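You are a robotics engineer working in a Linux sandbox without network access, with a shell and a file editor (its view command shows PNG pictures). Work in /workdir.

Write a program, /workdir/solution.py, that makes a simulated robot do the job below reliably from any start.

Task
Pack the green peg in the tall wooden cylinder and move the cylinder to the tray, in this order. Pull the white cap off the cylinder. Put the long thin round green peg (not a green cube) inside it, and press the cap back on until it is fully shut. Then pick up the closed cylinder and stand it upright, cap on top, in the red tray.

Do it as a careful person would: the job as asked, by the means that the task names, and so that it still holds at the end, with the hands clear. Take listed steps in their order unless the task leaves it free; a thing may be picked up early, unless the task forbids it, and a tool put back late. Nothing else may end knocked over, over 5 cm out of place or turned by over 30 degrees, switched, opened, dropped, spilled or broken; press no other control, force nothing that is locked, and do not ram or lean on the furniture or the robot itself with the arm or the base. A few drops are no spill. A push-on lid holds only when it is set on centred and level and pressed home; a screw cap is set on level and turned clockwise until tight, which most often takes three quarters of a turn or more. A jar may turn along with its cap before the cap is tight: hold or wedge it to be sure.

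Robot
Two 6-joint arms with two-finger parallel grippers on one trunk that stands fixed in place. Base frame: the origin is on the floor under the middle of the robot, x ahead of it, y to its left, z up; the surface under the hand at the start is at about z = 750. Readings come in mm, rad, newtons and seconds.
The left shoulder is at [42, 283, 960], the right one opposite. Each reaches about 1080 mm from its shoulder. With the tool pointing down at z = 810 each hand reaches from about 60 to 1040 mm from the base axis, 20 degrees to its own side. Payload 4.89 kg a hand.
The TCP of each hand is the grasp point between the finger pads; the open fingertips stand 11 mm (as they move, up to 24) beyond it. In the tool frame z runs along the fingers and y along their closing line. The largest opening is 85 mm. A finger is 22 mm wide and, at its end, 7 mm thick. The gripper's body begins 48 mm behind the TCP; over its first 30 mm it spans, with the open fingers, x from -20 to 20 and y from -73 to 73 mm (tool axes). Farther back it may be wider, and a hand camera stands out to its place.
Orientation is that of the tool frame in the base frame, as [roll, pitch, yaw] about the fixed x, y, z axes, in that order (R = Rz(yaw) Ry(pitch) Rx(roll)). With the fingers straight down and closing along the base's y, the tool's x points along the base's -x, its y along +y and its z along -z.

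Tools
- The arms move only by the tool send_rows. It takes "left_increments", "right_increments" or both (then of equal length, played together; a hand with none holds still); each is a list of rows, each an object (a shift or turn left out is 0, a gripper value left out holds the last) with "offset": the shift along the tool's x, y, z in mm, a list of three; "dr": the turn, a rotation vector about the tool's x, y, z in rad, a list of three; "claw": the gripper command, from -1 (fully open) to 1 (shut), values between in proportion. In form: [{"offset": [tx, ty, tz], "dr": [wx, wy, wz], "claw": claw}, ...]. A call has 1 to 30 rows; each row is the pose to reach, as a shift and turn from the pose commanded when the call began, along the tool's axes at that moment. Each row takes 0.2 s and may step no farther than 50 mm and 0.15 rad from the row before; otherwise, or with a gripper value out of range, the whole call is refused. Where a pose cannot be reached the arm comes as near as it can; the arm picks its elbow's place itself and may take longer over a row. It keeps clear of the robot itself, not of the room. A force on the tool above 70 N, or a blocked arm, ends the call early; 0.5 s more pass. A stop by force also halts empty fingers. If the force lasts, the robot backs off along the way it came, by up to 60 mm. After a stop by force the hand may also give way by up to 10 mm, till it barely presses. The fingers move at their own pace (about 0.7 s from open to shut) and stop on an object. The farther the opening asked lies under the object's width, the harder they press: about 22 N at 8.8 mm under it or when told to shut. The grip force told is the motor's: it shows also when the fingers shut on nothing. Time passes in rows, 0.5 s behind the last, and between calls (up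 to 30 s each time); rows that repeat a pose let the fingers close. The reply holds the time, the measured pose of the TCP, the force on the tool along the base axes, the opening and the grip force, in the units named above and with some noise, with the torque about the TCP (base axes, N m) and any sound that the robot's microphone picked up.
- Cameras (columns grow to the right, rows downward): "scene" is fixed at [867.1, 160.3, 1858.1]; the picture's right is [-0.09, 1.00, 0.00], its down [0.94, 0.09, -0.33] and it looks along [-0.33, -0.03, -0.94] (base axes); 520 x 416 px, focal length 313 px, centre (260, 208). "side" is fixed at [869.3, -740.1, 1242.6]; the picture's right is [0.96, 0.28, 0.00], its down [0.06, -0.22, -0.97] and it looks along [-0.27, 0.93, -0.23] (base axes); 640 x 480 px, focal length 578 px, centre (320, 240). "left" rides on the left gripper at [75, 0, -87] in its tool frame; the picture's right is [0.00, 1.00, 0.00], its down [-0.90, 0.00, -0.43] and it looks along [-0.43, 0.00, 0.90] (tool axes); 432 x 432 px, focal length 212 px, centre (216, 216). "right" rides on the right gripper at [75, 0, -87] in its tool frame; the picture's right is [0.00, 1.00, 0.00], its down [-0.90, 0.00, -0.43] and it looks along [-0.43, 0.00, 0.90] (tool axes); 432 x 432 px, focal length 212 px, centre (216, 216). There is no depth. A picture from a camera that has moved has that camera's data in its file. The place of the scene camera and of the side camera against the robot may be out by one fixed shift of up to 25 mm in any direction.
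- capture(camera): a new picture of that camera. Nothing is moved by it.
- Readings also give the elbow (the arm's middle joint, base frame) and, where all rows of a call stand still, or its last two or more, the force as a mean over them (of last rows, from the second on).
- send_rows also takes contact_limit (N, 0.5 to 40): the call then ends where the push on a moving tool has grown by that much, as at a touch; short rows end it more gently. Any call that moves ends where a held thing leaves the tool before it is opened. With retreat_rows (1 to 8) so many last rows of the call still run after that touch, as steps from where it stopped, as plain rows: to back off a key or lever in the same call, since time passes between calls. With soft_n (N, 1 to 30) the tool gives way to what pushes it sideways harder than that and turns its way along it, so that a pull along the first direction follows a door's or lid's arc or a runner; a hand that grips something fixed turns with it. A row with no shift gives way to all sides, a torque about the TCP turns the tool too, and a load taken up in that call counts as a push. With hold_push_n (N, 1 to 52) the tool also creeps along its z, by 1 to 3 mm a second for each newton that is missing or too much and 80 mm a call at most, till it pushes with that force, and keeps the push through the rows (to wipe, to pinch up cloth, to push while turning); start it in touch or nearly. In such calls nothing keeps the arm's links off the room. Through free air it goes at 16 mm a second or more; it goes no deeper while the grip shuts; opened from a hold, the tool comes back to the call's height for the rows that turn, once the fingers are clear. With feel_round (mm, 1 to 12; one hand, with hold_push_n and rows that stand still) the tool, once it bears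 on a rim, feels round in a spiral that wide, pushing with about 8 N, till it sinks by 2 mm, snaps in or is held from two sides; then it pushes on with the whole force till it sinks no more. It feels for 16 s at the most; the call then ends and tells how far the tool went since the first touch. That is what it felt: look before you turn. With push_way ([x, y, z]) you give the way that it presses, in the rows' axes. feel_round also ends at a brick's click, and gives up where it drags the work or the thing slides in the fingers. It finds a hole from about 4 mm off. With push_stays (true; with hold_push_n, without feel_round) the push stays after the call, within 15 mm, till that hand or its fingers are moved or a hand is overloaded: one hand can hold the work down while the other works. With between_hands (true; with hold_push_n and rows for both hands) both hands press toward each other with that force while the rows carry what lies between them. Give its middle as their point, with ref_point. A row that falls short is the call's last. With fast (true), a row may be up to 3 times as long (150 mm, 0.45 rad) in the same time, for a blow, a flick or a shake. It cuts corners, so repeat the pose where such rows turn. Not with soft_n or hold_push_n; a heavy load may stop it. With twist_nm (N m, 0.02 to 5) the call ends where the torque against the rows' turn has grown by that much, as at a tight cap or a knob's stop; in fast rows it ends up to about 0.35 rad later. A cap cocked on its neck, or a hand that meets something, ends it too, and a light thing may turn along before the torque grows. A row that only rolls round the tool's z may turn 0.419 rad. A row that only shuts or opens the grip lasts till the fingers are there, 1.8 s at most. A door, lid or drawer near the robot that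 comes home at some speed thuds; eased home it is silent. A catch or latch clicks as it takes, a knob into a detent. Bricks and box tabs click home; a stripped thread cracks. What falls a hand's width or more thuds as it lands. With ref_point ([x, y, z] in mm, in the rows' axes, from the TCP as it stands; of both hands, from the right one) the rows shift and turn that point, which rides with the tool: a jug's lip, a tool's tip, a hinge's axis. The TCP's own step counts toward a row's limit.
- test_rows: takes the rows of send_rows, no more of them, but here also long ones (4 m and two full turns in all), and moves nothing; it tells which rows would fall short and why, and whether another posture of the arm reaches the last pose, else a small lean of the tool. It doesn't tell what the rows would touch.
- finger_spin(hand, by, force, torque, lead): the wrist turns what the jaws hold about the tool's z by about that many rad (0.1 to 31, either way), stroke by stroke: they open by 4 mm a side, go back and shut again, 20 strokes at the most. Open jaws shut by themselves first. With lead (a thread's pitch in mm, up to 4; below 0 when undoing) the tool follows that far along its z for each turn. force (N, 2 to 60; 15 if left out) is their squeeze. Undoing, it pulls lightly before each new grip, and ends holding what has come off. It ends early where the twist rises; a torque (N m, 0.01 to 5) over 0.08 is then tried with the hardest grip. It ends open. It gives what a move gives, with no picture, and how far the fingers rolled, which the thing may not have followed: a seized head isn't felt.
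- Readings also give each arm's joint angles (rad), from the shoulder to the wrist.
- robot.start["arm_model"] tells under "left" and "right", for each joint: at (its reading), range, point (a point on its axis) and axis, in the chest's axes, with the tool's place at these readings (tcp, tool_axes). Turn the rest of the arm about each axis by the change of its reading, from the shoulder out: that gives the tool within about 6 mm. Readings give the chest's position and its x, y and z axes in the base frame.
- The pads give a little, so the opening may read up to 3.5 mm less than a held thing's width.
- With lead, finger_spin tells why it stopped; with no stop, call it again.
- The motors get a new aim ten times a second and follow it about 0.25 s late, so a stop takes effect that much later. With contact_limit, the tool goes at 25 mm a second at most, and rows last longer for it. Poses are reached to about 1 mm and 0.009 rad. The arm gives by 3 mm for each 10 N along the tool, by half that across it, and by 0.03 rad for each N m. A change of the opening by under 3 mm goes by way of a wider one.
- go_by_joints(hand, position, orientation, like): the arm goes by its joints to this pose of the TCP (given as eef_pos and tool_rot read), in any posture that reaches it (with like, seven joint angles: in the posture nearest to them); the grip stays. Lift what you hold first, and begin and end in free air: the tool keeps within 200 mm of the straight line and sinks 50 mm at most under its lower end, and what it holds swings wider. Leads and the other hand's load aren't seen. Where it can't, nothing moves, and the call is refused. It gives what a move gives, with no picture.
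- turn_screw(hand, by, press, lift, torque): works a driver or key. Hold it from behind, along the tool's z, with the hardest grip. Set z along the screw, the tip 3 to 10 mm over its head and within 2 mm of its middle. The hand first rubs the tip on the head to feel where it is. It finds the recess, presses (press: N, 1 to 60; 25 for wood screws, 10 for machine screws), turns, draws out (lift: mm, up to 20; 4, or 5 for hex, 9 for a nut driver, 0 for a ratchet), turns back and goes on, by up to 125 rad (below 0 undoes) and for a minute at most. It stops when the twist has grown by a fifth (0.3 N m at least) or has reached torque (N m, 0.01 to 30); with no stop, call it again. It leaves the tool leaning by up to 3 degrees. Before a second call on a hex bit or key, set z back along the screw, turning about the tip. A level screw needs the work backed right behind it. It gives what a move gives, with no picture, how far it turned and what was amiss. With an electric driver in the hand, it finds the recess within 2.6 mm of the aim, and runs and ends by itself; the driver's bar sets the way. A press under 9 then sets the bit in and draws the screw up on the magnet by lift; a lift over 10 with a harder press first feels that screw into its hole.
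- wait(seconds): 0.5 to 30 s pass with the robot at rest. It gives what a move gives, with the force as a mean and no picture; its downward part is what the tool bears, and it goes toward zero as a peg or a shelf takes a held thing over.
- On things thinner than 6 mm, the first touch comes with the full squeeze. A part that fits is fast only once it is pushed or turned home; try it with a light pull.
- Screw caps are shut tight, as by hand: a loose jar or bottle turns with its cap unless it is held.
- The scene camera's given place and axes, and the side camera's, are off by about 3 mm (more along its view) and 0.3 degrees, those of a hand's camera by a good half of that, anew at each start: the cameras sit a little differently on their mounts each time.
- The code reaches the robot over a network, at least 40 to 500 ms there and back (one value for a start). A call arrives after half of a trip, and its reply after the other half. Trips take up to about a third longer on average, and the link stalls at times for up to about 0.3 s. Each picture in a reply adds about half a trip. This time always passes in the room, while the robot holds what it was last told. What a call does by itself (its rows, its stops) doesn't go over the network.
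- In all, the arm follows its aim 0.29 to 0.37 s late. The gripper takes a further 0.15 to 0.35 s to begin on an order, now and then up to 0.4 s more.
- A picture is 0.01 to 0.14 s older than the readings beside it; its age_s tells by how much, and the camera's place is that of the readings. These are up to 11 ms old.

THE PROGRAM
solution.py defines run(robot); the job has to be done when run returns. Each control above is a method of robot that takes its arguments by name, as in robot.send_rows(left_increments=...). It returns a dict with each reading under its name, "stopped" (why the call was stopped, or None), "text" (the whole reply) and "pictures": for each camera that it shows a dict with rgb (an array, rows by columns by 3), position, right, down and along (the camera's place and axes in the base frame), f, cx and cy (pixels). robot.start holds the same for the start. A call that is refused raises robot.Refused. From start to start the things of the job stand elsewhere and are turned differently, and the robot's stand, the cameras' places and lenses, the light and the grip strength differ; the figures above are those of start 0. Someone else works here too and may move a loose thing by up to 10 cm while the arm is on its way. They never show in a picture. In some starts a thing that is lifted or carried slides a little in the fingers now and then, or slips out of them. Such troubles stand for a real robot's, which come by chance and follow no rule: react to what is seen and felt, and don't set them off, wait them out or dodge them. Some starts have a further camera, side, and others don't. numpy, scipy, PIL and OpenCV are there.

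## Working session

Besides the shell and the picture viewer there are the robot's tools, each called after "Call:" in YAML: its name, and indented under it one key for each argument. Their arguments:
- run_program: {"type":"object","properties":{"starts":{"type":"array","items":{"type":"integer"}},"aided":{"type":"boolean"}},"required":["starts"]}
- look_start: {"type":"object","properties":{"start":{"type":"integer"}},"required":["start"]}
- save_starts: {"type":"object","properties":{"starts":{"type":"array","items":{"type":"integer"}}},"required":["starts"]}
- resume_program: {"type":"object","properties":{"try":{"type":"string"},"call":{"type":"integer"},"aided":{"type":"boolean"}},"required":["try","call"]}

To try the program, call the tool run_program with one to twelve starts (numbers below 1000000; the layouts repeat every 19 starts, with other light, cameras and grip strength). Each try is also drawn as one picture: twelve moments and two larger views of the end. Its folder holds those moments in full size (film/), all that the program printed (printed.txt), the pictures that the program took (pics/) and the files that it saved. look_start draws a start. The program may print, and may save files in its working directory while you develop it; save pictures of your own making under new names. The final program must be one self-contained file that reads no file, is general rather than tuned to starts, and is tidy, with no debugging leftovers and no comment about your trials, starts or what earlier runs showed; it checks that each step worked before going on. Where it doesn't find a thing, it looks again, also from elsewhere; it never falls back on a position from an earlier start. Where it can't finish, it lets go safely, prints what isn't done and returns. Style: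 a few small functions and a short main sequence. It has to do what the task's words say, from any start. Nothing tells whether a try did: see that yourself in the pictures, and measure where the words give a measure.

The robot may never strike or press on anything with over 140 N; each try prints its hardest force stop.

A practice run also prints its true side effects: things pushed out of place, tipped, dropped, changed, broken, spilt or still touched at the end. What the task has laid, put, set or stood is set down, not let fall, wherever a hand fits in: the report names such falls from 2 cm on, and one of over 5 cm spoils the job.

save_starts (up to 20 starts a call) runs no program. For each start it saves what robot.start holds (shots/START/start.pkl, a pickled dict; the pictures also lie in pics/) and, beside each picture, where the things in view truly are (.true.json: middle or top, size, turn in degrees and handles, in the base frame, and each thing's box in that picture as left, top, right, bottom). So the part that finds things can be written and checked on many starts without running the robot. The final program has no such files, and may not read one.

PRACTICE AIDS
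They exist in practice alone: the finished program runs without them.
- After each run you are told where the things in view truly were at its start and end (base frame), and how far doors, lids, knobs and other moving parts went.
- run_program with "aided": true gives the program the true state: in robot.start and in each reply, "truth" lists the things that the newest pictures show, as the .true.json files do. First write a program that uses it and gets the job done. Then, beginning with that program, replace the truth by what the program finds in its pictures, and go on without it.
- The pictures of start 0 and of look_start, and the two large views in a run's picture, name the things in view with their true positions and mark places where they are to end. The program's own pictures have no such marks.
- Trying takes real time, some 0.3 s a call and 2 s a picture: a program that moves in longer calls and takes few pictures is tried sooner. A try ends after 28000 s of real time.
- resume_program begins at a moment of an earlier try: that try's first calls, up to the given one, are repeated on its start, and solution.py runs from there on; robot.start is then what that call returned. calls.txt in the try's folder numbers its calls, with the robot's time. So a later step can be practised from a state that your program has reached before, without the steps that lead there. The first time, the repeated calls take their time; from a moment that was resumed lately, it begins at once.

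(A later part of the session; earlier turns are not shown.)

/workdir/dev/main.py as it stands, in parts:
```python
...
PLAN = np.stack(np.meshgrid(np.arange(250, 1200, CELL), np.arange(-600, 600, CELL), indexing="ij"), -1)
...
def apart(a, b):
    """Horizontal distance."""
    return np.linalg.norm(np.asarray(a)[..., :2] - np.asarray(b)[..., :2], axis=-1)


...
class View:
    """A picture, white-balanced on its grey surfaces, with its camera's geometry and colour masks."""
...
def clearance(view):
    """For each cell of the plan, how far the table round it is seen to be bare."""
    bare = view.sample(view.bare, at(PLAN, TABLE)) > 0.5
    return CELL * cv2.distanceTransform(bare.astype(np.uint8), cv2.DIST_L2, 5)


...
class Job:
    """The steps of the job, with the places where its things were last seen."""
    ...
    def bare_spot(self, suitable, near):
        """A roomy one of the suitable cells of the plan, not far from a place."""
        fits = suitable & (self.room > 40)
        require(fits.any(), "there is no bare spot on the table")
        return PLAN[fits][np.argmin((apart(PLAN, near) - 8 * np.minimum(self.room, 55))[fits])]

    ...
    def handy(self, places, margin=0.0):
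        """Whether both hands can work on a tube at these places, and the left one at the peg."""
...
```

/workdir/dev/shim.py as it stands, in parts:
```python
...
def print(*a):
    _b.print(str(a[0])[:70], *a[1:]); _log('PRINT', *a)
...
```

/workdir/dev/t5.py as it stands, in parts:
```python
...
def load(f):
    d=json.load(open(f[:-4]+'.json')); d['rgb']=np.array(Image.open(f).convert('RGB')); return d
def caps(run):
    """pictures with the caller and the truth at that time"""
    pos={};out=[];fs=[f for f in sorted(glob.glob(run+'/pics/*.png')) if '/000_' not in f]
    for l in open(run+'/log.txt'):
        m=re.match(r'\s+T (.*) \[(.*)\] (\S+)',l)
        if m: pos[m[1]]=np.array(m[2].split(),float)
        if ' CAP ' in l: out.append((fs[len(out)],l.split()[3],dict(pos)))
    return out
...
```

Call:
run_program:
  starts: [76,77,78,79,80,81,82,83,84,85,86,87]
  aided: true

```text
start 76: the program ran to its end; ended at 263 s after 143 calls; force stops 0; side effects: none; picture: runs/016_start76/film.png
truly, at the start (base frame, mm): wooden cylinder middle [968.0, 99.0, 868.0], turned -57.0 degrees; thin peg middle [524.0, -29.0, 758.0], turned -87.0 degrees; tray red top [610.0, 80.0, 754.0], turned 90.0 degrees; cube middle [590.0, 253.0, 787.0], turned 148.0 degrees; glue bottle middle [570.0, 361.0, 774.0], turned -88.0 degrees
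truly, at the end (base frame, mm): wooden cylinder middle [608.0, 78.0, 872.0], turned -65.0 degrees; thin peg middle [603.0, 79.0, 797.0], turned -105.0 degrees; tray red top [610.0, 80.0, 754.0], turned 90.0 degrees; white cylinder cap middle [608.0, 78.0, 981.0], turned -67.0 degrees; hazelnut drink bottle middle [414.0, 93.0, 779.0], turned -129.0 degrees; bottle cap middle [473.0, 44.0, 778.0], turned -129.0 degrees; cube middle [439.0, 192.0, 762.0], turned 148.0 degrees; cube middle [422.0, 243.0, 762.0], turned 147.0 degrees; cube middle [347.0, 57.0, 762.0], turned 130.0 degrees; cube middle [517.0, 56.0, 762.0], turned 96.0 degrees; cube middle [344.0, 222.0, 762.0], turned 132.0 degrees; cube middle [590.0, 253.0, 787.0], turned 148.0 degrees; cube middle [444.0, -20.0, 762.0], turned 141.0 degrees; cube middle [553.0, 270.0, 762.0], turned 132.0 degrees; cube middle [297.0, 16.0, 762.0], turned 145.0 degrees; cube middle [591.0, 251.0, 762.0], turned 103.0 degrees
Done: the closed tube stands in the tray with the peg inside.

start 77: the program ran to its end; ended at 242 s after 148 calls; force stops 0; side effects: none; picture: runs/016_start77/film.png
truly, at the start (base frame, mm): wooden cylinder middle [1022.0, 94.0, 868.0], turned 133.0 degrees; thin peg middle [574.0, -29.0, 758.0], turned -87.0 degrees; tray red top [660.0, 80.0, 754.0], turned 90.0 degrees
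truly, at the end (base frame, mm): wooden cylinder middle [656.0, 77.0, 872.0], turned 126.0 degrees; thin peg middle [662.0, 77.0, 797.0], turned -44.0 degrees; tray red top [660.0, 80.0, 754.0], turned 90.0 degrees; white cylinder cap middle [656.0, 77.0, 981.0], turned 126.0 degrees; hazelnut drink bottle middle [464.0, 93.0, 779.0], turned -129.0 degrees; bottle cap middle [523.0, 44.0, 778.0], turned -129.0 degrees; cube middle [489.0, 192.0, 762.0], turned 148.0 degrees; cube middle [472.0, 243.0, 762.0], turned 147.0 degrees; cube middle [567.0, 56.0, 762.0], turned 96.0 degrees; cube middle [397.0, 57.0, 762.0], turned 130.0 degrees; cube middle [394.0, 222.0, 762.0], turned 132.0 degrees; cube middle [640.0, 253.0, 787.0], turned 148.0 degrees; cube middle [494.0, -20.0, 762.0], turned 141.0 degrees; cube middle [347.0, 16.0, 762.0], turned 145.0 degrees; cube middle [603.0, 270.0, 762.0], turned 132.0 degrees; sorting tray middle [660.0, 80.0, 764.0], turned 90.0 degrees
Done: the closed tube stands in the tray with the peg inside.

start 78: the program ran to its end; ended at 226 s after 133 calls; force stops 0; side effects: peg thin is still touched; picture: runs/016_start78/film.png
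truly, at the start (base frame, mm): wooden cylinder middle [739.0, -57.0, 868.0], turned 25.0 degrees; thin peg middle [624.0, -29.0, 758.0], turned -87.0 degrees; tray red top [710.0, 80.0, 754.0], turned 90.0 degrees; white cylinder cap middle [739.0, -57.0, 977.0], turned 25.0 degrees
truly, at the end (base frame, mm): wooden cylinder middle [699.0, -333.0, 868.0], turned 9.0 degrees; thin peg middle [698.0, -184.0, 1006.0], turned 97.0 degrees; tray red top [710.0, 80.0, 754.0], turned 90.0 degrees; cube middle [712.0, -137.0, 762.0], turned 140.0 degrees; cube middle [653.0, -71.0, 762.0], turned 107.0 degrees; cube middle [815.0, -91.0, 762.0], turned 154.0 degrees; white cylinder cap middle [519.0, -420.0, 763.0], turned 68.0 degrees; cube middle [879.0, -107.0, 762.0], turned 152.0 degrees; plain wooden block middle [888.0, -48.0, 767.0], turned 119.0 degrees; cube middle [544.0, -20.0, 762.0], turned 141.0 degrees; cube middle [476.0, -125.0, 762.0], turned 123.0 degrees; cube middle [820.0, 24.0, 762.0], turned 97.0 degrees; bottle cap middle [573.0, 44.0, 778.0], turned -129.0 degrees; cube middle [617.0, 56.0, 762.0], turned 96.0 degrees; sorting tray middle [710.0, 80.0, 764.0], turned 90.0 degrees; cube middle [1005.0, -117.0, 797.0], turned 136.0 degrees
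Setback: the left hand was stopped on its way.
Setback: the left hand cannot reach its goal.
Setback: the left hand cannot reach its goal.
Setback: the left hand cannot reach its goal.
Not done: put the peg in; press the cap on; stand the tube in the tray.

start 79: the program ran to its end; ended at 276 s after 143 calls; force stops 0; side effects: none; picture: runs/016_start79/film.png
truly, at the start (base frame, mm): wooden cylinder middle [802.0, 74.0, 868.0], turned -142.0 degrees; thin peg middle [524.0, -28.0, 758.0], turned -87.0 degrees; tray red top [625.0, 61.0, 754.0], turned -93.0 degrees; cube middle [590.0, 253.0, 787.0], turned 148.0 degrees; white cylinder cap middle [802.0, 74.0, 977.0], turned -142.0 degrees; glue bottle middle [570.0, 361.0, 774.0], turned -88.0 degrees; cube middle [553.0, 271.0, 762.0], turned 132.0 degrees; cube middle [560.0, 469.0, 787.0], turned 113.0 degrees
truly, at the end (base frame, mm): wooden cylinder middle [625.0, 61.0, 872.0], turned -149.0 degrees; thin peg middle [623.0, 61.0, 797.0], turned -91.0 degrees; tray red top [625.0, 61.0, 754.0], turned -93.0 degrees; white cylinder cap middle [625.0, 61.0, 981.0], turned -149.0 degrees; hazelnut drink bottle middle [414.0, 93.0, 779.0], turned -129.0 degrees; bottle cap middle [473.0, 44.0, 778.0], turned -129.0 degrees; cube middle [439.0, 192.0, 762.0], turned 148.0 degrees; cube middle [517.0, 56.0, 762.0], turned 96.0 degrees; cube middle [422.0, 243.0, 762.0], turned 147.0 degrees; cube middle [347.0, 57.0, 762.0], turned 130.0 degrees; cube middle [590.0, 253.0, 787.0], turned 148.0 degrees; cube middle [344.0, 222.0, 762.0], turned 132.0 degrees; cube middle [444.0, -20.0, 762.0], turned 141.0 degrees; cube middle [553.0, 271.0, 762.0], turned 132.0 degrees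; cube middle [297.0, 16.0, 762.0], turned 145.0 degrees; cube middle [591.0, 251.0, 762.0], turned 103.0 degrees
Done: the closed tube stands in the tray with the peg inside.

start 80: the program ran to its end; ended at 272 s after 153 calls; force stops 0; side effects: none; picture: runs/016_start80/film.png
truly, at the start (base frame, mm): wooden cylinder middle [977.0, 176.0, 868.0], turned 162.0 degrees; thin peg middle [574.0, -29.0, 758.0], turned -87.0 degrees; tray red top [660.0, 80.0, 754.0], turned 90.0 degrees
truly, at the end (base frame, mm): wooden cylinder middle [662.0, 82.0, 872.0], turned 153.0 degrees; thin peg middle [661.0, 80.0, 797.0], turned -34.0 degrees; tray red top [660.0, 80.0, 754.0], turned 90.0 degrees; white cylinder cap middle [662.0, 82.0, 981.0], turned 164.0 degrees; hazelnut drink bottle middle [464.0, 93.0, 779.0], turned -129.0 degrees; bottle cap middle [523.0, 44.0, 778.0], turned -129.0 degrees; cube middle [489.0, 192.0, 762.0], turned 148.0 degrees; cube middle [472.0, 243.0, 762.0], turned 147.0 degrees; cube middle [567.0, 56.0, 762.0], turned 96.0 degrees; cube middle [397.0, 57.0, 762.0], turned 130.0 degrees; cube middle [394.0, 222.0, 762.0], turned 132.0 degrees; cube middle [640.0, 253.0, 787.0], turned 148.0 degrees; cube middle [494.0, -20.0, 762.0], turned 141.0 degrees; cube middle [603.0, 270.0, 762.0], turned 132.0 degrees; cube middle [347.0, 16.0, 762.0], turned 145.0 degrees; cube middle [641.0, 251.0, 762.0], turned 103.0 degrees
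Setback: the peg has moved.
Done: the closed tube stands in the tray with the peg inside.

start 81: the program ran to its end; ended at 258 s after 146 calls; force stops 0; side effects: none; picture: runs/016_start81/film.png
truly, at the start (base frame, mm): wooden cylinder middle [921.0, 41.0, 868.0], turned 0.0 degrees; thin peg middle [574.0, -79.0, 758.0], turned -87.0 degrees; tray red top [660.0, 30.0, 754.0], turned 90.0 degrees
truly, at the end (base frame, mm): wooden cylinder middle [661.0, 28.0, 872.0], turned -5.0 degrees; thin peg middle [657.0, 28.0, 797.0], turned -67.0 degrees; tray red top [660.0, 30.0, 754.0], turned 90.0 degrees; white cylinder cap middle [661.0, 28.0, 981.0], turned -5.0 degrees; hazelnut drink bottle middle [464.0, 43.0, 779.0], turned -129.0 degrees; cube middle [489.0, 142.0, 762.0], turned 148.0 degrees; bottle cap middle [523.0, -6.0, 778.0], turned -129.0 degrees; cube middle [472.0, 193.0, 762.0], turned 147.0 degrees; cube middle [567.0, 6.0, 762.0], turned 96.0 degrees; cube middle [394.0, 172.0, 762.0], turned 132.0 degrees; cube middle [640.0, 203.0, 787.0], turned 148.0 degrees; cube middle [397.0, 7.0, 762.0], turned 130.0 degrees; cube middle [603.0, 220.0, 762.0], turned 132.0 degrees; cube middle [494.0, -70.0, 762.0], turned 141.0 degrees; cube middle [641.0, 201.0, 762.0], turned 103.0 degrees; sorting tray middle [660.0, 30.0, 764.0], turned 90.0 degrees
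Done: the closed tube stands in the tray with the peg inside.

start 82: the program ran to its end; ended at 252 s after 144 calls; force stops 0; side effects: none; picture: runs/016_start82/film.png
truly, at the start (base frame, mm): wooden cylinder middle [847.0, 117.0, 868.0], turned 80.0 degrees; thin peg middle [524.0, -29.0, 758.0], turned -87.0 degrees; tray red top [610.0, 80.0, 754.0], turned 90.0 degrees; white cylinder cap middle [847.0, 117.0, 977.0], turned 80.0 degrees; cube middle [590.0, 253.0, 787.0], turned 148.0 degrees; cube middle [553.0, 270.0, 762.0], turned 132.0 degrees; cube middle [439.0, 192.0, 762.0], turned 148.0 degrees; cube middle [591.0, 251.0, 762.0], turned 103.0 degrees; cube middle [422.0, 243.0, 762.0], turned 147.0 degrees
truly, at the end (base frame, mm): wooden cylinder middle [607.0, 80.0, 872.0], turned 74.0 degrees; thin peg middle [608.0, 80.0, 797.0], turned -69.0 degrees; tray red top [610.0, 80.0, 754.0], turned 90.0 degrees; white cylinder cap middle [607.0, 80.0, 981.0], turned 74.0 degrees; hazelnut drink bottle middle [414.0, 93.0, 779.0], turned -129.0 degrees; bottle cap middle [473.0, 44.0, 778.0], turned -129.0 degrees; cube middle [439.0, 192.0, 762.0], turned 148.0 degrees; cube middle [422.0, 243.0, 762.0], turned 147.0 degrees; cube middle [517.0, 56.0, 762.0], turned 96.0 degrees; cube middle [344.0, 222.0, 762.0], turned 132.0 degrees; cube middle [590.0, 253.0, 787.0], turned 148.0 degrees; cube middle [444.0, -20.0, 762.0], turned 141.0 degrees; cube middle [553.0, 270.0, 762.0], turned 132.0 degrees; cube middle [297.0, 16.0, 762.0], turned 145.0 degrees; cube middle [591.0, 251.0, 762.0], turned 103.0 degrees; sorting tray middle [610.0, 80.0, 764.0], turned 90.0 degrees
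Done: the closed tube stands in the tray with the peg inside.

start 83: the program ran to its end; ended at 240 s after 144 calls; force stops 0; side effects: none; picture: runs/016_start83/film.png
truly, at the start (base frame, mm): wooden cylinder middle [1010.0, 132.0, 868.0], turned -171.0 degrees; thin peg middle [574.0, 21.0, 758.0], turned -87.0 degrees; tray red top [660.0, 130.0, 754.0], turned 90.0 degrees
truly, at the end (base frame, mm): wooden cylinder middle [662.0, 129.0, 872.0], turned -168.0 degrees; thin peg middle [670.0, 129.0, 797.0], turned -70.0 degrees; tray red top [660.0, 130.0, 754.0], turned 90.0 degrees; white cylinder cap middle [662.0, 129.0, 981.0], turned -164.0 degrees; hazelnut drink bottle middle [464.0, 143.0, 779.0], turned -129.0 degrees; bottle cap middle [523.0, 94.0, 778.0], turned -129.0 degrees; cube middle [489.0, 242.0, 762.0], turned 148.0 degrees; cube middle [397.0, 107.0, 762.0], turned 130.0 degrees; cube middle [567.0, 106.0, 762.0], turned 96.0 degrees; cube middle [472.0, 293.0, 762.0], turned 147.0 degrees; cube middle [394.0, 272.0, 762.0], turned 132.0 degrees; cube middle [494.0, 30.0, 762.0], turned 141.0 degrees; cube middle [640.0, 303.0, 787.0], turned 148.0 degrees; cube middle [347.0, 66.0, 762.0], turned 145.0 degrees; cube middle [603.0, 320.0, 762.0], turned 132.0 degrees; sorting tray middle [660.0, 130.0, 764.0], turned 90.0 degrees
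Done: the closed tube stands in the tray with the peg inside.

start 84: the program ran to its end; ended at 252 s after 162 calls; force stops 0; side effects: none; picture: runs/016_start84/film.png
truly, at the start (base frame, mm): wooden cylinder middle [915.0, 72.0, 868.0], turned 161.0 degrees; thin peg middle [624.0, -29.0, 758.0], turned -87.0 degrees; tray red top [710.0, 80.0, 754.0], turned 90.0 degrees
truly, at the end (base frame, mm): wooden cylinder middle [706.0, 76.0, 872.0], turned 160.0 degrees; thin peg middle [718.0, 75.0, 797.0], turned 42.0 degrees; tray red top [710.0, 80.0, 754.0], turned 90.0 degrees; white cylinder cap middle [706.0, 76.0, 981.0], turned 160.0 degrees; hazelnut drink bottle middle [514.0, 93.0, 779.0], turned -129.0 degrees; bottle cap middle [573.0, 44.0, 778.0], turned -129.0 degrees; cube middle [539.0, 192.0, 762.0], turned 148.0 degrees; cube middle [447.0, 57.0, 762.0], turned 130.0 degrees; cube middle [617.0, 56.0, 762.0], turned 96.0 degrees; cube middle [522.0, 243.0, 762.0], turned 147.0 degrees; cube middle [444.0, 222.0, 762.0], turned 132.0 degrees; cube middle [544.0, -20.0, 762.0], turned 141.0 degrees; cube middle [690.0, 253.0, 787.0], turned 148.0 degrees; cube middle [397.0, 16.0, 762.0], turned 145.0 degrees; cube middle [653.0, 270.0, 762.0], turned 132.0 degrees; sorting tray middle [710.0, 80.0, 764.0], turned 90.0 degrees
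Setback: the peg has moved.
Done: the closed tube stands in the tray with the peg inside.

start 85: the program ran to its end; ended at 232 s after 148 calls; force stops 0; side effects: none; picture: runs/016_start85/film.png
truly, at the start (base frame, mm): wooden cylinder middle [968.0, 128.0, 868.0], turned 172.0 degrees; thin peg middle [574.0, -78.0, 758.0], turned -87.0 degrees; tray red top [660.0, 30.0, 754.0], turned 90.0 degrees; bottle cap middle [523.0, -6.0, 778.0], turned -129.0 degrees
truly, at the end (base frame, mm): wooden cylinder middle [664.0, 30.0, 872.0], turned 159.0 degrees; thin peg middle [677.0, 28.0, 797.0], turned -96.0 degrees; tray red top [660.0, 30.0, 754.0], turned 90.0 degrees; white cylinder cap middle [664.0, 30.0, 981.0], turned 159.0 degrees; hazelnut drink bottle middle [464.0, 43.0, 779.0], turned -129.0 degrees; cube middle [489.0, 142.0, 762.0], turned 148.0 degrees; bottle cap middle [523.0, -6.0, 778.0], turned -129.0 degrees; cube middle [472.0, 193.0, 762.0], turned 147.0 degrees; cube middle [567.0, 6.0, 762.0], turned 96.0 degrees; cube middle [397.0, 7.0, 762.0], turned 130.0 degrees; cube middle [640.0, 203.0, 787.0], turned 148.0 degrees; cube middle [603.0, 221.0, 762.0], turned 132.0 degrees; cube middle [494.0, -70.0, 762.0], turned 141.0 degrees; cube middle [641.0, 201.0, 762.0], turned 103.0 degrees; sorting tray middle [660.0, 30.0, 764.0], turned 90.0 degrees; cube middle [347.0, -34.0, 762.0], turned 145.0 degrees
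Done: the closed tube stands in the tray with the peg inside.

start 86: the program ran to its end; ended at 235 s after 141 calls; force stops 0; side effects: none; picture: runs/016_start86/film.png
truly, at the start (base frame, mm): wooden cylinder middle [907.0, 101.0, 868.0], turned 88.0 degrees; thin peg middle [524.0, -29.0, 758.0], turned -87.0 degrees; tray red top [610.0, 80.0, 754.0], turned 90.0 degrees
truly, at the end (base frame, mm): wooden cylinder middle [615.0, 81.0, 872.0], turned 83.0 degrees; thin peg middle [619.0, 85.0, 798.0], turned -85.0 degrees; tray red top [610.0, 80.0, 754.0], turned 90.0 degrees; white cylinder cap middle [615.0, 81.0, 981.0], turned 82.0 degrees; hazelnut drink bottle middle [414.0, 93.0, 779.0], turned -129.0 degrees; bottle cap middle [473.0, 44.0, 778.0], turned -129.0 degrees; cube middle [439.0, 192.0, 762.0], turned 148.0 degrees; cube middle [422.0, 243.0, 762.0], turned 147.0 degrees; cube middle [517.0, 56.0, 762.0], turned 96.0 degrees; cube middle [344.0, 222.0, 762.0], turned 132.0 degrees; cube middle [347.0, 57.0, 762.0], turned 130.0 degrees; cube middle [590.0, 253.0, 787.0], turned 148.0 degrees; cube middle [444.0, -20.0, 762.0], turned 141.0 degrees; cube middle [553.0, 270.0, 762.0], turned 132.0 degrees; cube middle [591.0, 251.0, 762.0], turned 103.0 degrees; cube middle [297.0, 16.0, 762.0], turned 145.0 degrees
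Done: the closed tube stands in the tray with the peg inside.

start 87: the program ran to its end; ended at 248 s after 145 calls; force stops 0; side effects: none; picture: runs/016_start87/film.png
truly, at the start (base frame, mm): wooden cylinder middle [933.0, 39.0, 868.0], turned -143.0 degrees; thin peg middle [574.0, -29.0, 758.0], turned -87.0 degrees; tray red top [685.0, 43.0, 754.0], turned 95.0 degrees
truly, at the end (base frame, mm): wooden cylinder middle [684.0, 43.0, 872.0], turned -148.0 degrees; thin peg middle [683.0, 40.0, 797.0], turned -97.0 degrees; tray red top [685.0, 43.0, 754.0], turned 95.0 degrees; white cylinder cap middle [684.0, 43.0, 981.0], turned -148.0 degrees; hazelnut drink bottle middle [464.0, 93.0, 779.0], turned -129.0 degrees; bottle cap middle [523.0, 44.0, 778.0], turned -129.0 degrees; cube middle [567.0, 56.0, 762.0], turned 96.0 degrees; cube middle [489.0, 192.0, 762.0], turned 148.0 degrees; cube middle [397.0, 57.0, 762.0], turned 130.0 degrees; cube middle [494.0, -20.0, 762.0], turned 141.0 degrees; cube middle [472.0, 243.0, 762.0], turned 147.0 degrees; cube middle [640.0, 253.0, 787.0], turned 148.0 degrees; cube middle [394.0, 222.0, 762.0], turned 132.0 degrees; cube middle [347.0, 16.0, 762.0], turned 145.0 degrees; cube middle [603.0, 270.0, 762.0], turned 132.0 degrees; sorting tray middle [685.0, 43.0, 764.0], turned 95.0 degrees
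Done: the closed tube stands in the tray with the peg inside.
```

```bash
cd /workdir/dev; python3 ev.py 016 | grep -v "first touch\|peg-tcp" | cut -c1-200; grep -v "= measure\|CAP left\|T " ../runs/016_start78/log.txt | sed 's/achieves.//; s/hold_tube_for_cap.//' | sed -n '/pick_peg\|put_peg_in\|recover\|let_go\|PRINT/p' | cut -c1-210 | tail -42 | head -34
```

```text
start76 tube-tray [ -2.  -2. 118.] peg [ -5.   1. -75.] cap [  0.   0. 109.] t 263.1
start77 tube-tray [ -4.  -3. 118.] peg [  6.   0. -75.] cap [  0.   0. 109.] t 242.1
start78 tube-tray [ -12. -413.  114.] peg [  1. 149. 138.] cap [-179.  -87. -105.] t 226.2
     #53 park_right/travel/move SLIDE white  rel 6 tilt 0
     #77 put_peg_in/approach_tube/move heard: thud stopped in row 4 (left hand): the held thing left the tool; the commanded pose is now the measure
     #77 put_peg_in/approach_tube/move MOVED thin p by [  11.  -12. -275.] to [ 709. -189.  758.] tilt 90 hand [ 683. -167. 1036.]->[ 680. -164. 1077.]
        Setback: the left hand was stopped on its way.
        Setback: the left hand cannot reach its goal.
        Setback: the left hand cannot reach its goal.
        Setback: the left hand cannot reach its goal.
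        Not done: put the peg in; press the cap on; stand the tube in the tray.
start79 tube-tray [  0.   0. 118.] peg [ -2.   0. -75.] cap [  0.   0. 109.] t 275.5
     #22 make_tube_handy/carry_tube/move SLIDE wooden rel -54 tilt 7
     #23 carry_tube/approach_tube/move SLIDE wooden rel -54 tilt 7
     #102 press_cap_on/set_cap_on/lower SLIDE white  rel 5 tilt 0
     #136 stand_in_tray/set_tube_down/lower SLIDE wooden rel -6 tilt 1
start80 tube-tray [  2.   1. 118.] peg [ -1.  -1. -75.] cap [  0.   0. 109.] t 271.5
     #50 achieves/pull_cap/move SLIDE wooden rel 11 tilt 0
     #64 pick_peg/grip_peg/move MOVED thin p by [30.  5.  0.] to [604. -24. 758.] tilt 90 hand [573. -28. 837.]->[574. -28. 818.]
        Setback: the peg has moved.
     #141 stand_in_tray/carry_tube/move SLIDE wooden rel -1 tilt 0
start81 tube-tray [  2.  -3. 118.] peg [ -5.   1. -74.] cap [  0.   0. 109.] t 257.5
start82 tube-tray [ -4.   0. 118.] peg [  2.   0. -75.] cap [  0.   0. 109.] t 252.4
start83 tube-tray [  2.  -1. 118.] peg [  8.   0. -75.] cap [ -1.   1. 109.] t 240.4
     #132 stand_in_tray/carry_tube/move SLIDE wooden rel -42 tilt 0
start84 tube-tray [ -3.  -4. 118.] peg [ 11.  -1. -75.] cap [  0.   1. 109.] t 251.6
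     #66 pick_peg/grip_peg/move MOVED thin p by [29.  8.  0.] to [653. -21. 758.] tilt 90 hand [626. -27. 840.]->[627. -30. 818.]
        Setback: the peg has moved.
start85 tube-tray [  4.   1. 118.] peg [ 13.  -3. -75.] cap [  0.  -1. 109.] t 231.6
start86 tube-tray [  5.   2. 118.] peg [  4.   3. -74.] cap [  0.   0. 109.] t 234.7
     #23 carry_tube/approach_tube/move SLIDE wooden rel -5 tilt 1
     #25 make_tube_handy/set_tube_down/lower SLIDE wooden rel -11 tilt 1
     #96 hold_tube_for_cap/travel/move SLIDE white  rel 9 tilt 0
start87 tube-tray [ -1.   0. 118.] peg [ -1.  -3. -75.] cap [  0.   0. 109.] t 248.4
 80  132.9 l put_peg_in/pick_peg/grip_peg/look_at/travel/rise/move 5 [ 612.4 -117.8 1089.2] F [-0.5  0.8 -0.1] w 10.1 0.0
 81  136.8 l put_peg_in/pick_peg/grip_peg/look_at/travel/move 15 [ 583.8   -8.7 1090.6] F [-0.5  0.2  0. ] w 10.1 0.2
 83  140.3 l put_peg_in/pick_peg/grip_peg/make_tube_handy/grip_tube/face_tube/sight_tube/look_at/travel/move 10 [ 586.3 -100.4 1090.7] F [-0.  -0.2  0.6] w 10.1 0.1
 85  143.1 l put_peg_in/pick_peg/grip_peg/make_tube_handy/grip_tube/face_tube/approach_tube/move 8 [ 655.6 -151.1  908.1] F [ 0.7 -0.1  0.1] w 10.1 0.2
 87  145.7 l put_peg_in/pick_peg/grip_peg/make_tube_handy/grip_tube/set_opening 2 [ 655.5 -151.   908. ] F [ 0.2 -0.1 -0. ] w 85.1 0.1
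 88  147.6 l put_peg_in/pick_peg/grip_peg/make_tube_handy/grip_tube/approach_tube/move 5 [ 686.9 -170.2  897.5] F [ 0.3 -0.3  0.1] w 85.1 0.1
 90  149.6 l put_peg_in/pick_peg/grip_peg/make_tube_handy/grip_tube/approach_tube/move 4 [ 707.8 -185.5  898.8] F [ 0.3 -0.3  0.1] w 85.1 0.2
 92  151.5 l put_peg_in/pick_peg/grip_peg/make_tube_handy/grip_tube/approach_tube/move 4 [ 732.4 -199.5  898.7] F [ 0.5 -0.4  0.5] w 85.1 0.1
 94  153.5 l put_peg_in/pick_peg/grip_peg/make_tube_handy/grip_tube/approach_tube/move 4 [ 750.9 -211.1  898.3] F [ 0.3 -0.2  0.4] w 85.1 0.1
 96  155.3 l put_peg_in/pick_peg/grip_peg/make_tube_handy/grip_tube/approach_tube/move 3 [ 750.8 -211.   897.3] F [ 0.   0.2 -0.2] w 85.1 0.0
 97  156.7 l put_peg_in/pick_peg/grip_peg/make_tube_handy/grip_tube/approach_tube/move 3 [ 749.9 -212.3  897.2] F [ 0.4 -0.3 -0. ] w 85.1 0.0
 98  159.4 l put_peg_in/pick_peg/grip_peg/make_tube_handy/grip_tube/set_opening 2 [ 750.  -212.2  897.5] F [-0.1  0.1  0. ] w 50.6 43.4
100  164.2 l put_peg_in/pick_peg/grip_peg/make_tube_handy/carry_tube/move 18 [ 750.6 -213.2 1051.3] F [ 0. -0. -1.] w 50.6 43.6
101  166.6 l put_peg_in/pick_peg/grip_peg/make_tube_handy/carry_tube/approach_tube/move 8 [ 693.2 -328.3 1054.1] F [ 0.1 -0.4 -1.2] w 50.6 43.2
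102  168.1 l put_peg_in/pick_peg/grip_peg/make_tube_handy/carry_tube/approach_tube/move 3 [ 694.5 -330.2 1053.6] F [ 0.2  0.3 -1.2] w 50.6 43.7
104  175.7 l put_peg_in/pick_peg/grip_peg/make_tube_handy/set_tube_down/lower 30 [ 694.9 -330.5  897.2] F [0.7 1.  0.7] w 50.6 43.3 stopped in row 29 (left hand): the force on the tool changed by as much as was
105  177.6 l put_peg_in/pick_peg/grip_peg/make_tube_handy/release_tube/set_opening 2 [ 693.9 -330.3  897.3] F [0.2 0.  0.2] w 85.4 0.0
106  179.9 l put_peg_in/pick_peg/grip_peg/make_tube_handy/release_tube/move 7 [ 612.2 -258.4  896.9] F [-0.8  0.7  0.2] w 85.4 0.0
108  182.6 l put_peg_in/pick_peg/grip_peg/travel/rise/move 8 [ 557.5 -210.2 1091.4] F [-0.2  0.2 -0.4] w 85.4 0.0
109  186.0 l put_peg_in/pick_peg/grip_peg/travel/move 14 [ 690.4 -191.8 1088.5] F [ 0.2  0.5 -0.4] w 85.4 0.0
110  188.6 l put_peg_in/pick_peg/grip_peg/travel/move 9 [ 709.1 -192.3  835.7] F [ 0.1 -0.2 -0.4] w 85.4 0.0
112  191.2 l put_peg_in/pick_peg/grip_peg/set_opening 2 [ 709.2 -192.4  835.8] F [ 0.1  0.2 -0.1] w 25.8 0.0
113  192.7 l put_peg_in/pick_peg/grip_peg/move 3 [ 710.1 -190.3  819.7] F [ 0.4 -0.  -0.1] w 25.8 0.0
114  194.2 l put_peg_in/pick_peg/grip_peg/move 3 [ 711.9 -188.9  817.9] F [-0.   0.1  0.1] w 25.8 0.1
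116  197.8 l put_peg_in/pick_peg/grip_peg/lower 9 [ 712.5 -189.2  776.1] F [-0.2 -0.1 -0.1] w 25.8 0.1
117  199.6 l put_peg_in/pick_peg/grip_peg/set_opening 2 [ 712.5 -189.1  776.3] F [-0.1 -0.2  0.1] w 15.9 44.0
118  201.6 l put_peg_in/sight_tube/look_at/travel/rise/move 10 [ 709.1 -191.6  963.5] F [ 0.3 -0.6  0.1] w 15.9 43.7
119  202.6 l put_peg_in/sight_tube/look_at/travel/rise/move 6 [ 708.1 -189.7  972.7] F [-0.2 -1.1 -0.7] w 15.9 44.1
120  203.7 l put_peg_in/sight_tube/look_at/travel/rise/move 5 [ 706.8 -189.   981.6] F [-0.1  0.9  0.6] w 15.9 43.5
121  205.1 r recover/park_right/travel/move 3 [ 519.7 -419.4 1089.6] F [ 0.2 -0.4  0.1] w 51.9 41.6
122  206.2 l recover/lay_down/travel/rise/move 5 [ 706.6 -187.8  987.2] F [-0.1  0.8  0.1] w 15.9 43.4
123  207.2 l recover/lay_down/travel/rise/move 5 [ 705.2 -186.3  998.3] F [ 0.3  0.3 -0.3] w 15.9 44.4
124  208.3 l recover/lay_down/travel/rise/move 5 [ 704.6 -185.3 1003.3] F [-0.5  0.5 -0.1] w 15.9 43.8
125  209.4 l let_go/lay_down/travel/rise/move 5 [ 703.1 -184.5 1012.2] F [-0.5  0.   0.6] w 15.9 44.1
```

```bash
cd /workdir/dev; sed -n '/^ 6[6-9] /,/^ 79 /p' ../runs/016_start78/log.txt | grep -v "= measure\|= find\|CAP left\|T white" | sed 's/achieves.//; s/put_peg_in.//' | cut -c1-150; ls ../runs/016_start78/film; python3 - <<'E'
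from PIL import Image
import glob
fs=sorted(glob.glob('/workdir/runs/016_start78/film/*.png'))[-2:]
ims=[Image.open(f) for f in fs];W=Image.new('RGB',(sum(i.width for i in ims),ims[0].height))
x=0
for i in ims: W.paste(i,(x,0));x+=i.width
W.save('/workdir/my/m1.png')
E
```

```text
 66  109.6 l pick_peg/grip_peg/move 3 [625.9 -30.1 818. ] F [-0.2 -0.  -0.2] w 26.3 0.2
 68  113.1 l pick_peg/grip_peg/lower 9 [624.3 -31.7 776.6] F [-0.   0.1 -0.2] w 26.3 0.1
 69  114.8 l pick_peg/grip_peg/set_opening 2 [624.3 -31.7 776.6] F [-0.2 -0.2 -0.2] w 15.8 43.6
        T thin peg [624. -32. 758.] 90 -87.0
 70  117.6 l sight_tube/look_at/travel/rise/move 10 [ 623.3  -32.  1086. ] F [-0.4  0.1  0.6] w 15.8 43.6
        T thin peg [ 623.  -32. 1067.] 90 -87.0
 71  120.7 l sight_tube/look_at/travel/move 11 [ 590.4 -102.3 1093.2] F [-0.4 -0.1  0.4] w 15.8 43.8
        T thin peg [ 602. -110. 1081.] 39 -101.0
 73  123.5 l approach_tube/move 8 [ 636.8 -138.9 1035.6] F [-0.1  0.   0.8] w 15.8 43.7
        T thin peg [ 652. -149. 1033.] 0 -97.0
 75  125.5 l approach_tube/move 4 [ 682.8 -166.8 1035.8] F [ 0.7 -0.6  0.2] w 15.8 44.0
        T thin peg [ 698. -177. 1033.] 0 -97.0
 77  128.0 l approach_tube/move 4 [ 679.5 -163.7 1077.3] F [0.2 0.1 0.1] w 0.0 35.2 heard: thud stopped in row 4 (left hand): the held thing left the 
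        T thin peg [ 709. -189.  758.] 90 106.0
PRINT Setback: the left hand was stopped on its way.
 78  129.4 r recover/park_right/travel/move 3 [ 520.6 -419.5 1089.6] F [ 0.1 -0.2  0.2] w 51.9 42.5
 79  131.1 l recover/set_opening 2 [ 679.5 -163.7 1077.3] F [-0.1  0.1  0.1] w 10.1 0.0
00_0s.png
01_19s.png
02_32s.png
03_56s.png
04_72s.png
05_90s.png
06_101s.png
07_121s.png
08_146s.png
09_176s.png
10_198s.png
11_226s.png
```

View /workdir/my/m1.png

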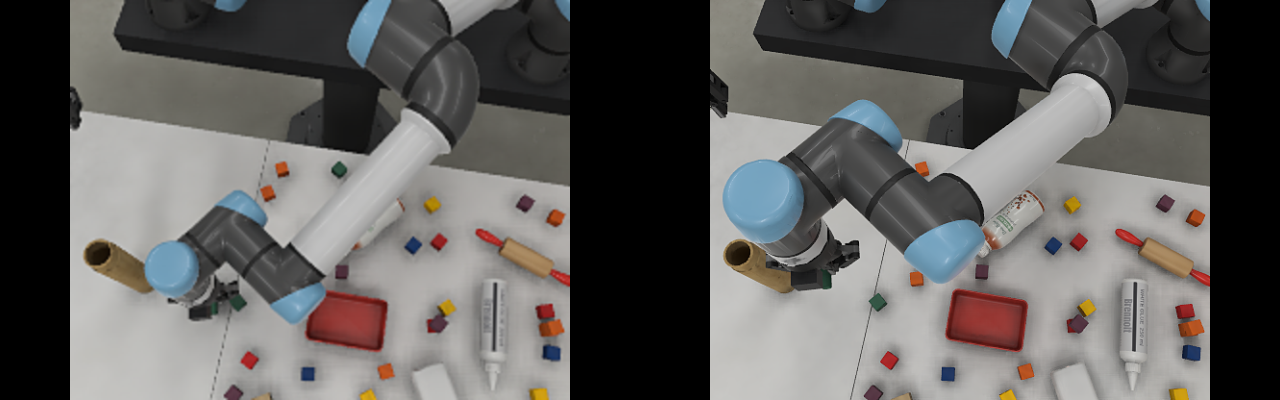

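```bash
cd /workdir/dev; grep -A3 "pull_cap/move 16\|pull_cap/set_opening" ../runs/016_start80/log.txt | sed 's/achieves.//' | cut -c1-130 | head -8; for f in ../runs/01[1246]*/log.txt; do l=$(grep "grip_tube/set_opening" $f | grep " w 5" | awk '{printf "%s ", $NF}' | awk '{print $1}'); r=$(grep "pull_cap/set_opening" $f | awk '{print $NF}' | head -1); echo -n "${l%.*}/${r%.*} "; done; echo; cat > t11.py <<'E'
from t5 import *
import pickle
class R: start=pickle.load(open('../shots/0/start.pkl','rb'))
seen=set()
for run in sorted(glob.glob('../runs/01[1246]*')):
    n=int(run.split('start')[1])%19
    C=[(f,T) for f,w,T in caps(run) if 'survey' in w][:2]
    j=Job(R);vs=[View(load(f)) for f,T in C]
    j.room=np.max([clearance(v) for v in vs],0);T=caps(run)[2][2]
    j.tube=T['wooden cylinder'][:2];j.peg=T['thin peg'][:2]
    if j.handy(j.tube): print(n,'stays',end=' | ');continue
    sp=j.bare_spot(j.handy(PLAN,15),j.left.base);print(n,sp.astype(int),'r%d'%j.room[tuple(((sp-PLAN[0,0])/2).astype(int))],'d%d'%apart(sp,j.left.base),end=' | ')
E
python3 t11.py
```

```text
 49   80.7 r pull_cap/set_opening 2 [ 814.2 -210.6  987.6] F [-0.1 -0.   1.1] w 53.3 29.6
 50   84.8 r pull_cap/move 16 [ 814.4 -210.6 1042.1] F [-0.1 -0.4  0.2] w 53.3 29.6 heard: pop
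        T wooden cylinder [ 815. -211.  879.] 0 137.0
        T white cylinder cap [ 815. -211. 1031.] 0 137.0
 51   86.4 r pull_cap/leave_tube/park_right/travel/rise/move 4 [ 813.8 -210.8 1089.6] F [-0.1  0.1  0.5] w 53.3 29.5
41/41 43/43 25/24 29/30 32/32 24/24 43/43 38/38 37/39 22/23 36/36 42/41 36/36 41/41 36/36 29/29 31/33 33/34 42/42 43/44 25/25 23/22 31/31 36/35 39/40 28/28 39/38 35/35 28/28 43/43 39/39 33/33 30/30 21/21 42/42 42/42 28/28 40/40 42/43 29/29 29/29 35/35 31/30 29/29 41/42 21/22 32/32 35/35 
0 [ 438 -210] r55 d734 | 1 [ 440 -210] r56 d735 | 2 [ 438 -210] r54 d734 | 3 [ 442 -212] r56 d738 | 4 [ 438 -210] r56 d734 | 5 [ 444 -260] r56 d780 | 6 [ 440 -210] r56 d735 | 7 [ 440 -162] r56 d695 | 8 [ 438 -206] r55 d731 | 9 [ 440 -260] r56 d778 | 10 [ 442 -212] r56 d738 | 11 [ 442 -210] r55 d736 | 12 [ 444 -160] r56 d695 | 13 [ 440 -260] r56 d778 | 14 stays | 15 [ 442 -260] r54 d779 | 16 [ 438 -258] r56 d776 | 17 [ 442 -210] r56 d736 | 18 [ 438 -162] r56 d693 | 0 [ 444 -212] r56 d739 | 1 [ 440 -210] r56 d735 | 2 [ 438 -214] r56 d738 | 3 [ 440 -210] r56 d735 | 4 [ 438 -210] r56 d734 | 7 [ 438 -158] r56 d690 | 8 [ 442 -210] r56 d736 | 9 [ 442 -258] r56 d778 | 10 [ 436 -208] r55 d731 | 11 [ 438 -210] r54 d734 | 12 [ 440 -162] r56 d695 | 13 [ 442 -260] r56 d779 | 15 [ 440 -260] r56 d778 | 16 [ 444 -260] r56 d780 | 17 [ 442 -210] r56 d736 | 18 [ 440 -162] r56 d695 | 14 stays | 0 [ 440 -210] r56 d735 | 1 [ 440 -212] r55 d737 | 2 [ 438 -210] r56 d734 | 3 [ 442 -210] r55 d736 | 4 [ 442 -210] r56 d736 | 5 [ 442 -258] r55 d778 | 6 [ 442 -208] r54 d735 | 7 [ 442 -160] r56 d694 | 8 [ 440 -210] r54 d735 | 9 [ 440 -260] r56 d778 | 10 [ 440 -212] r56 d737 | 11 [ 438 -210] r54 d734 | 
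```

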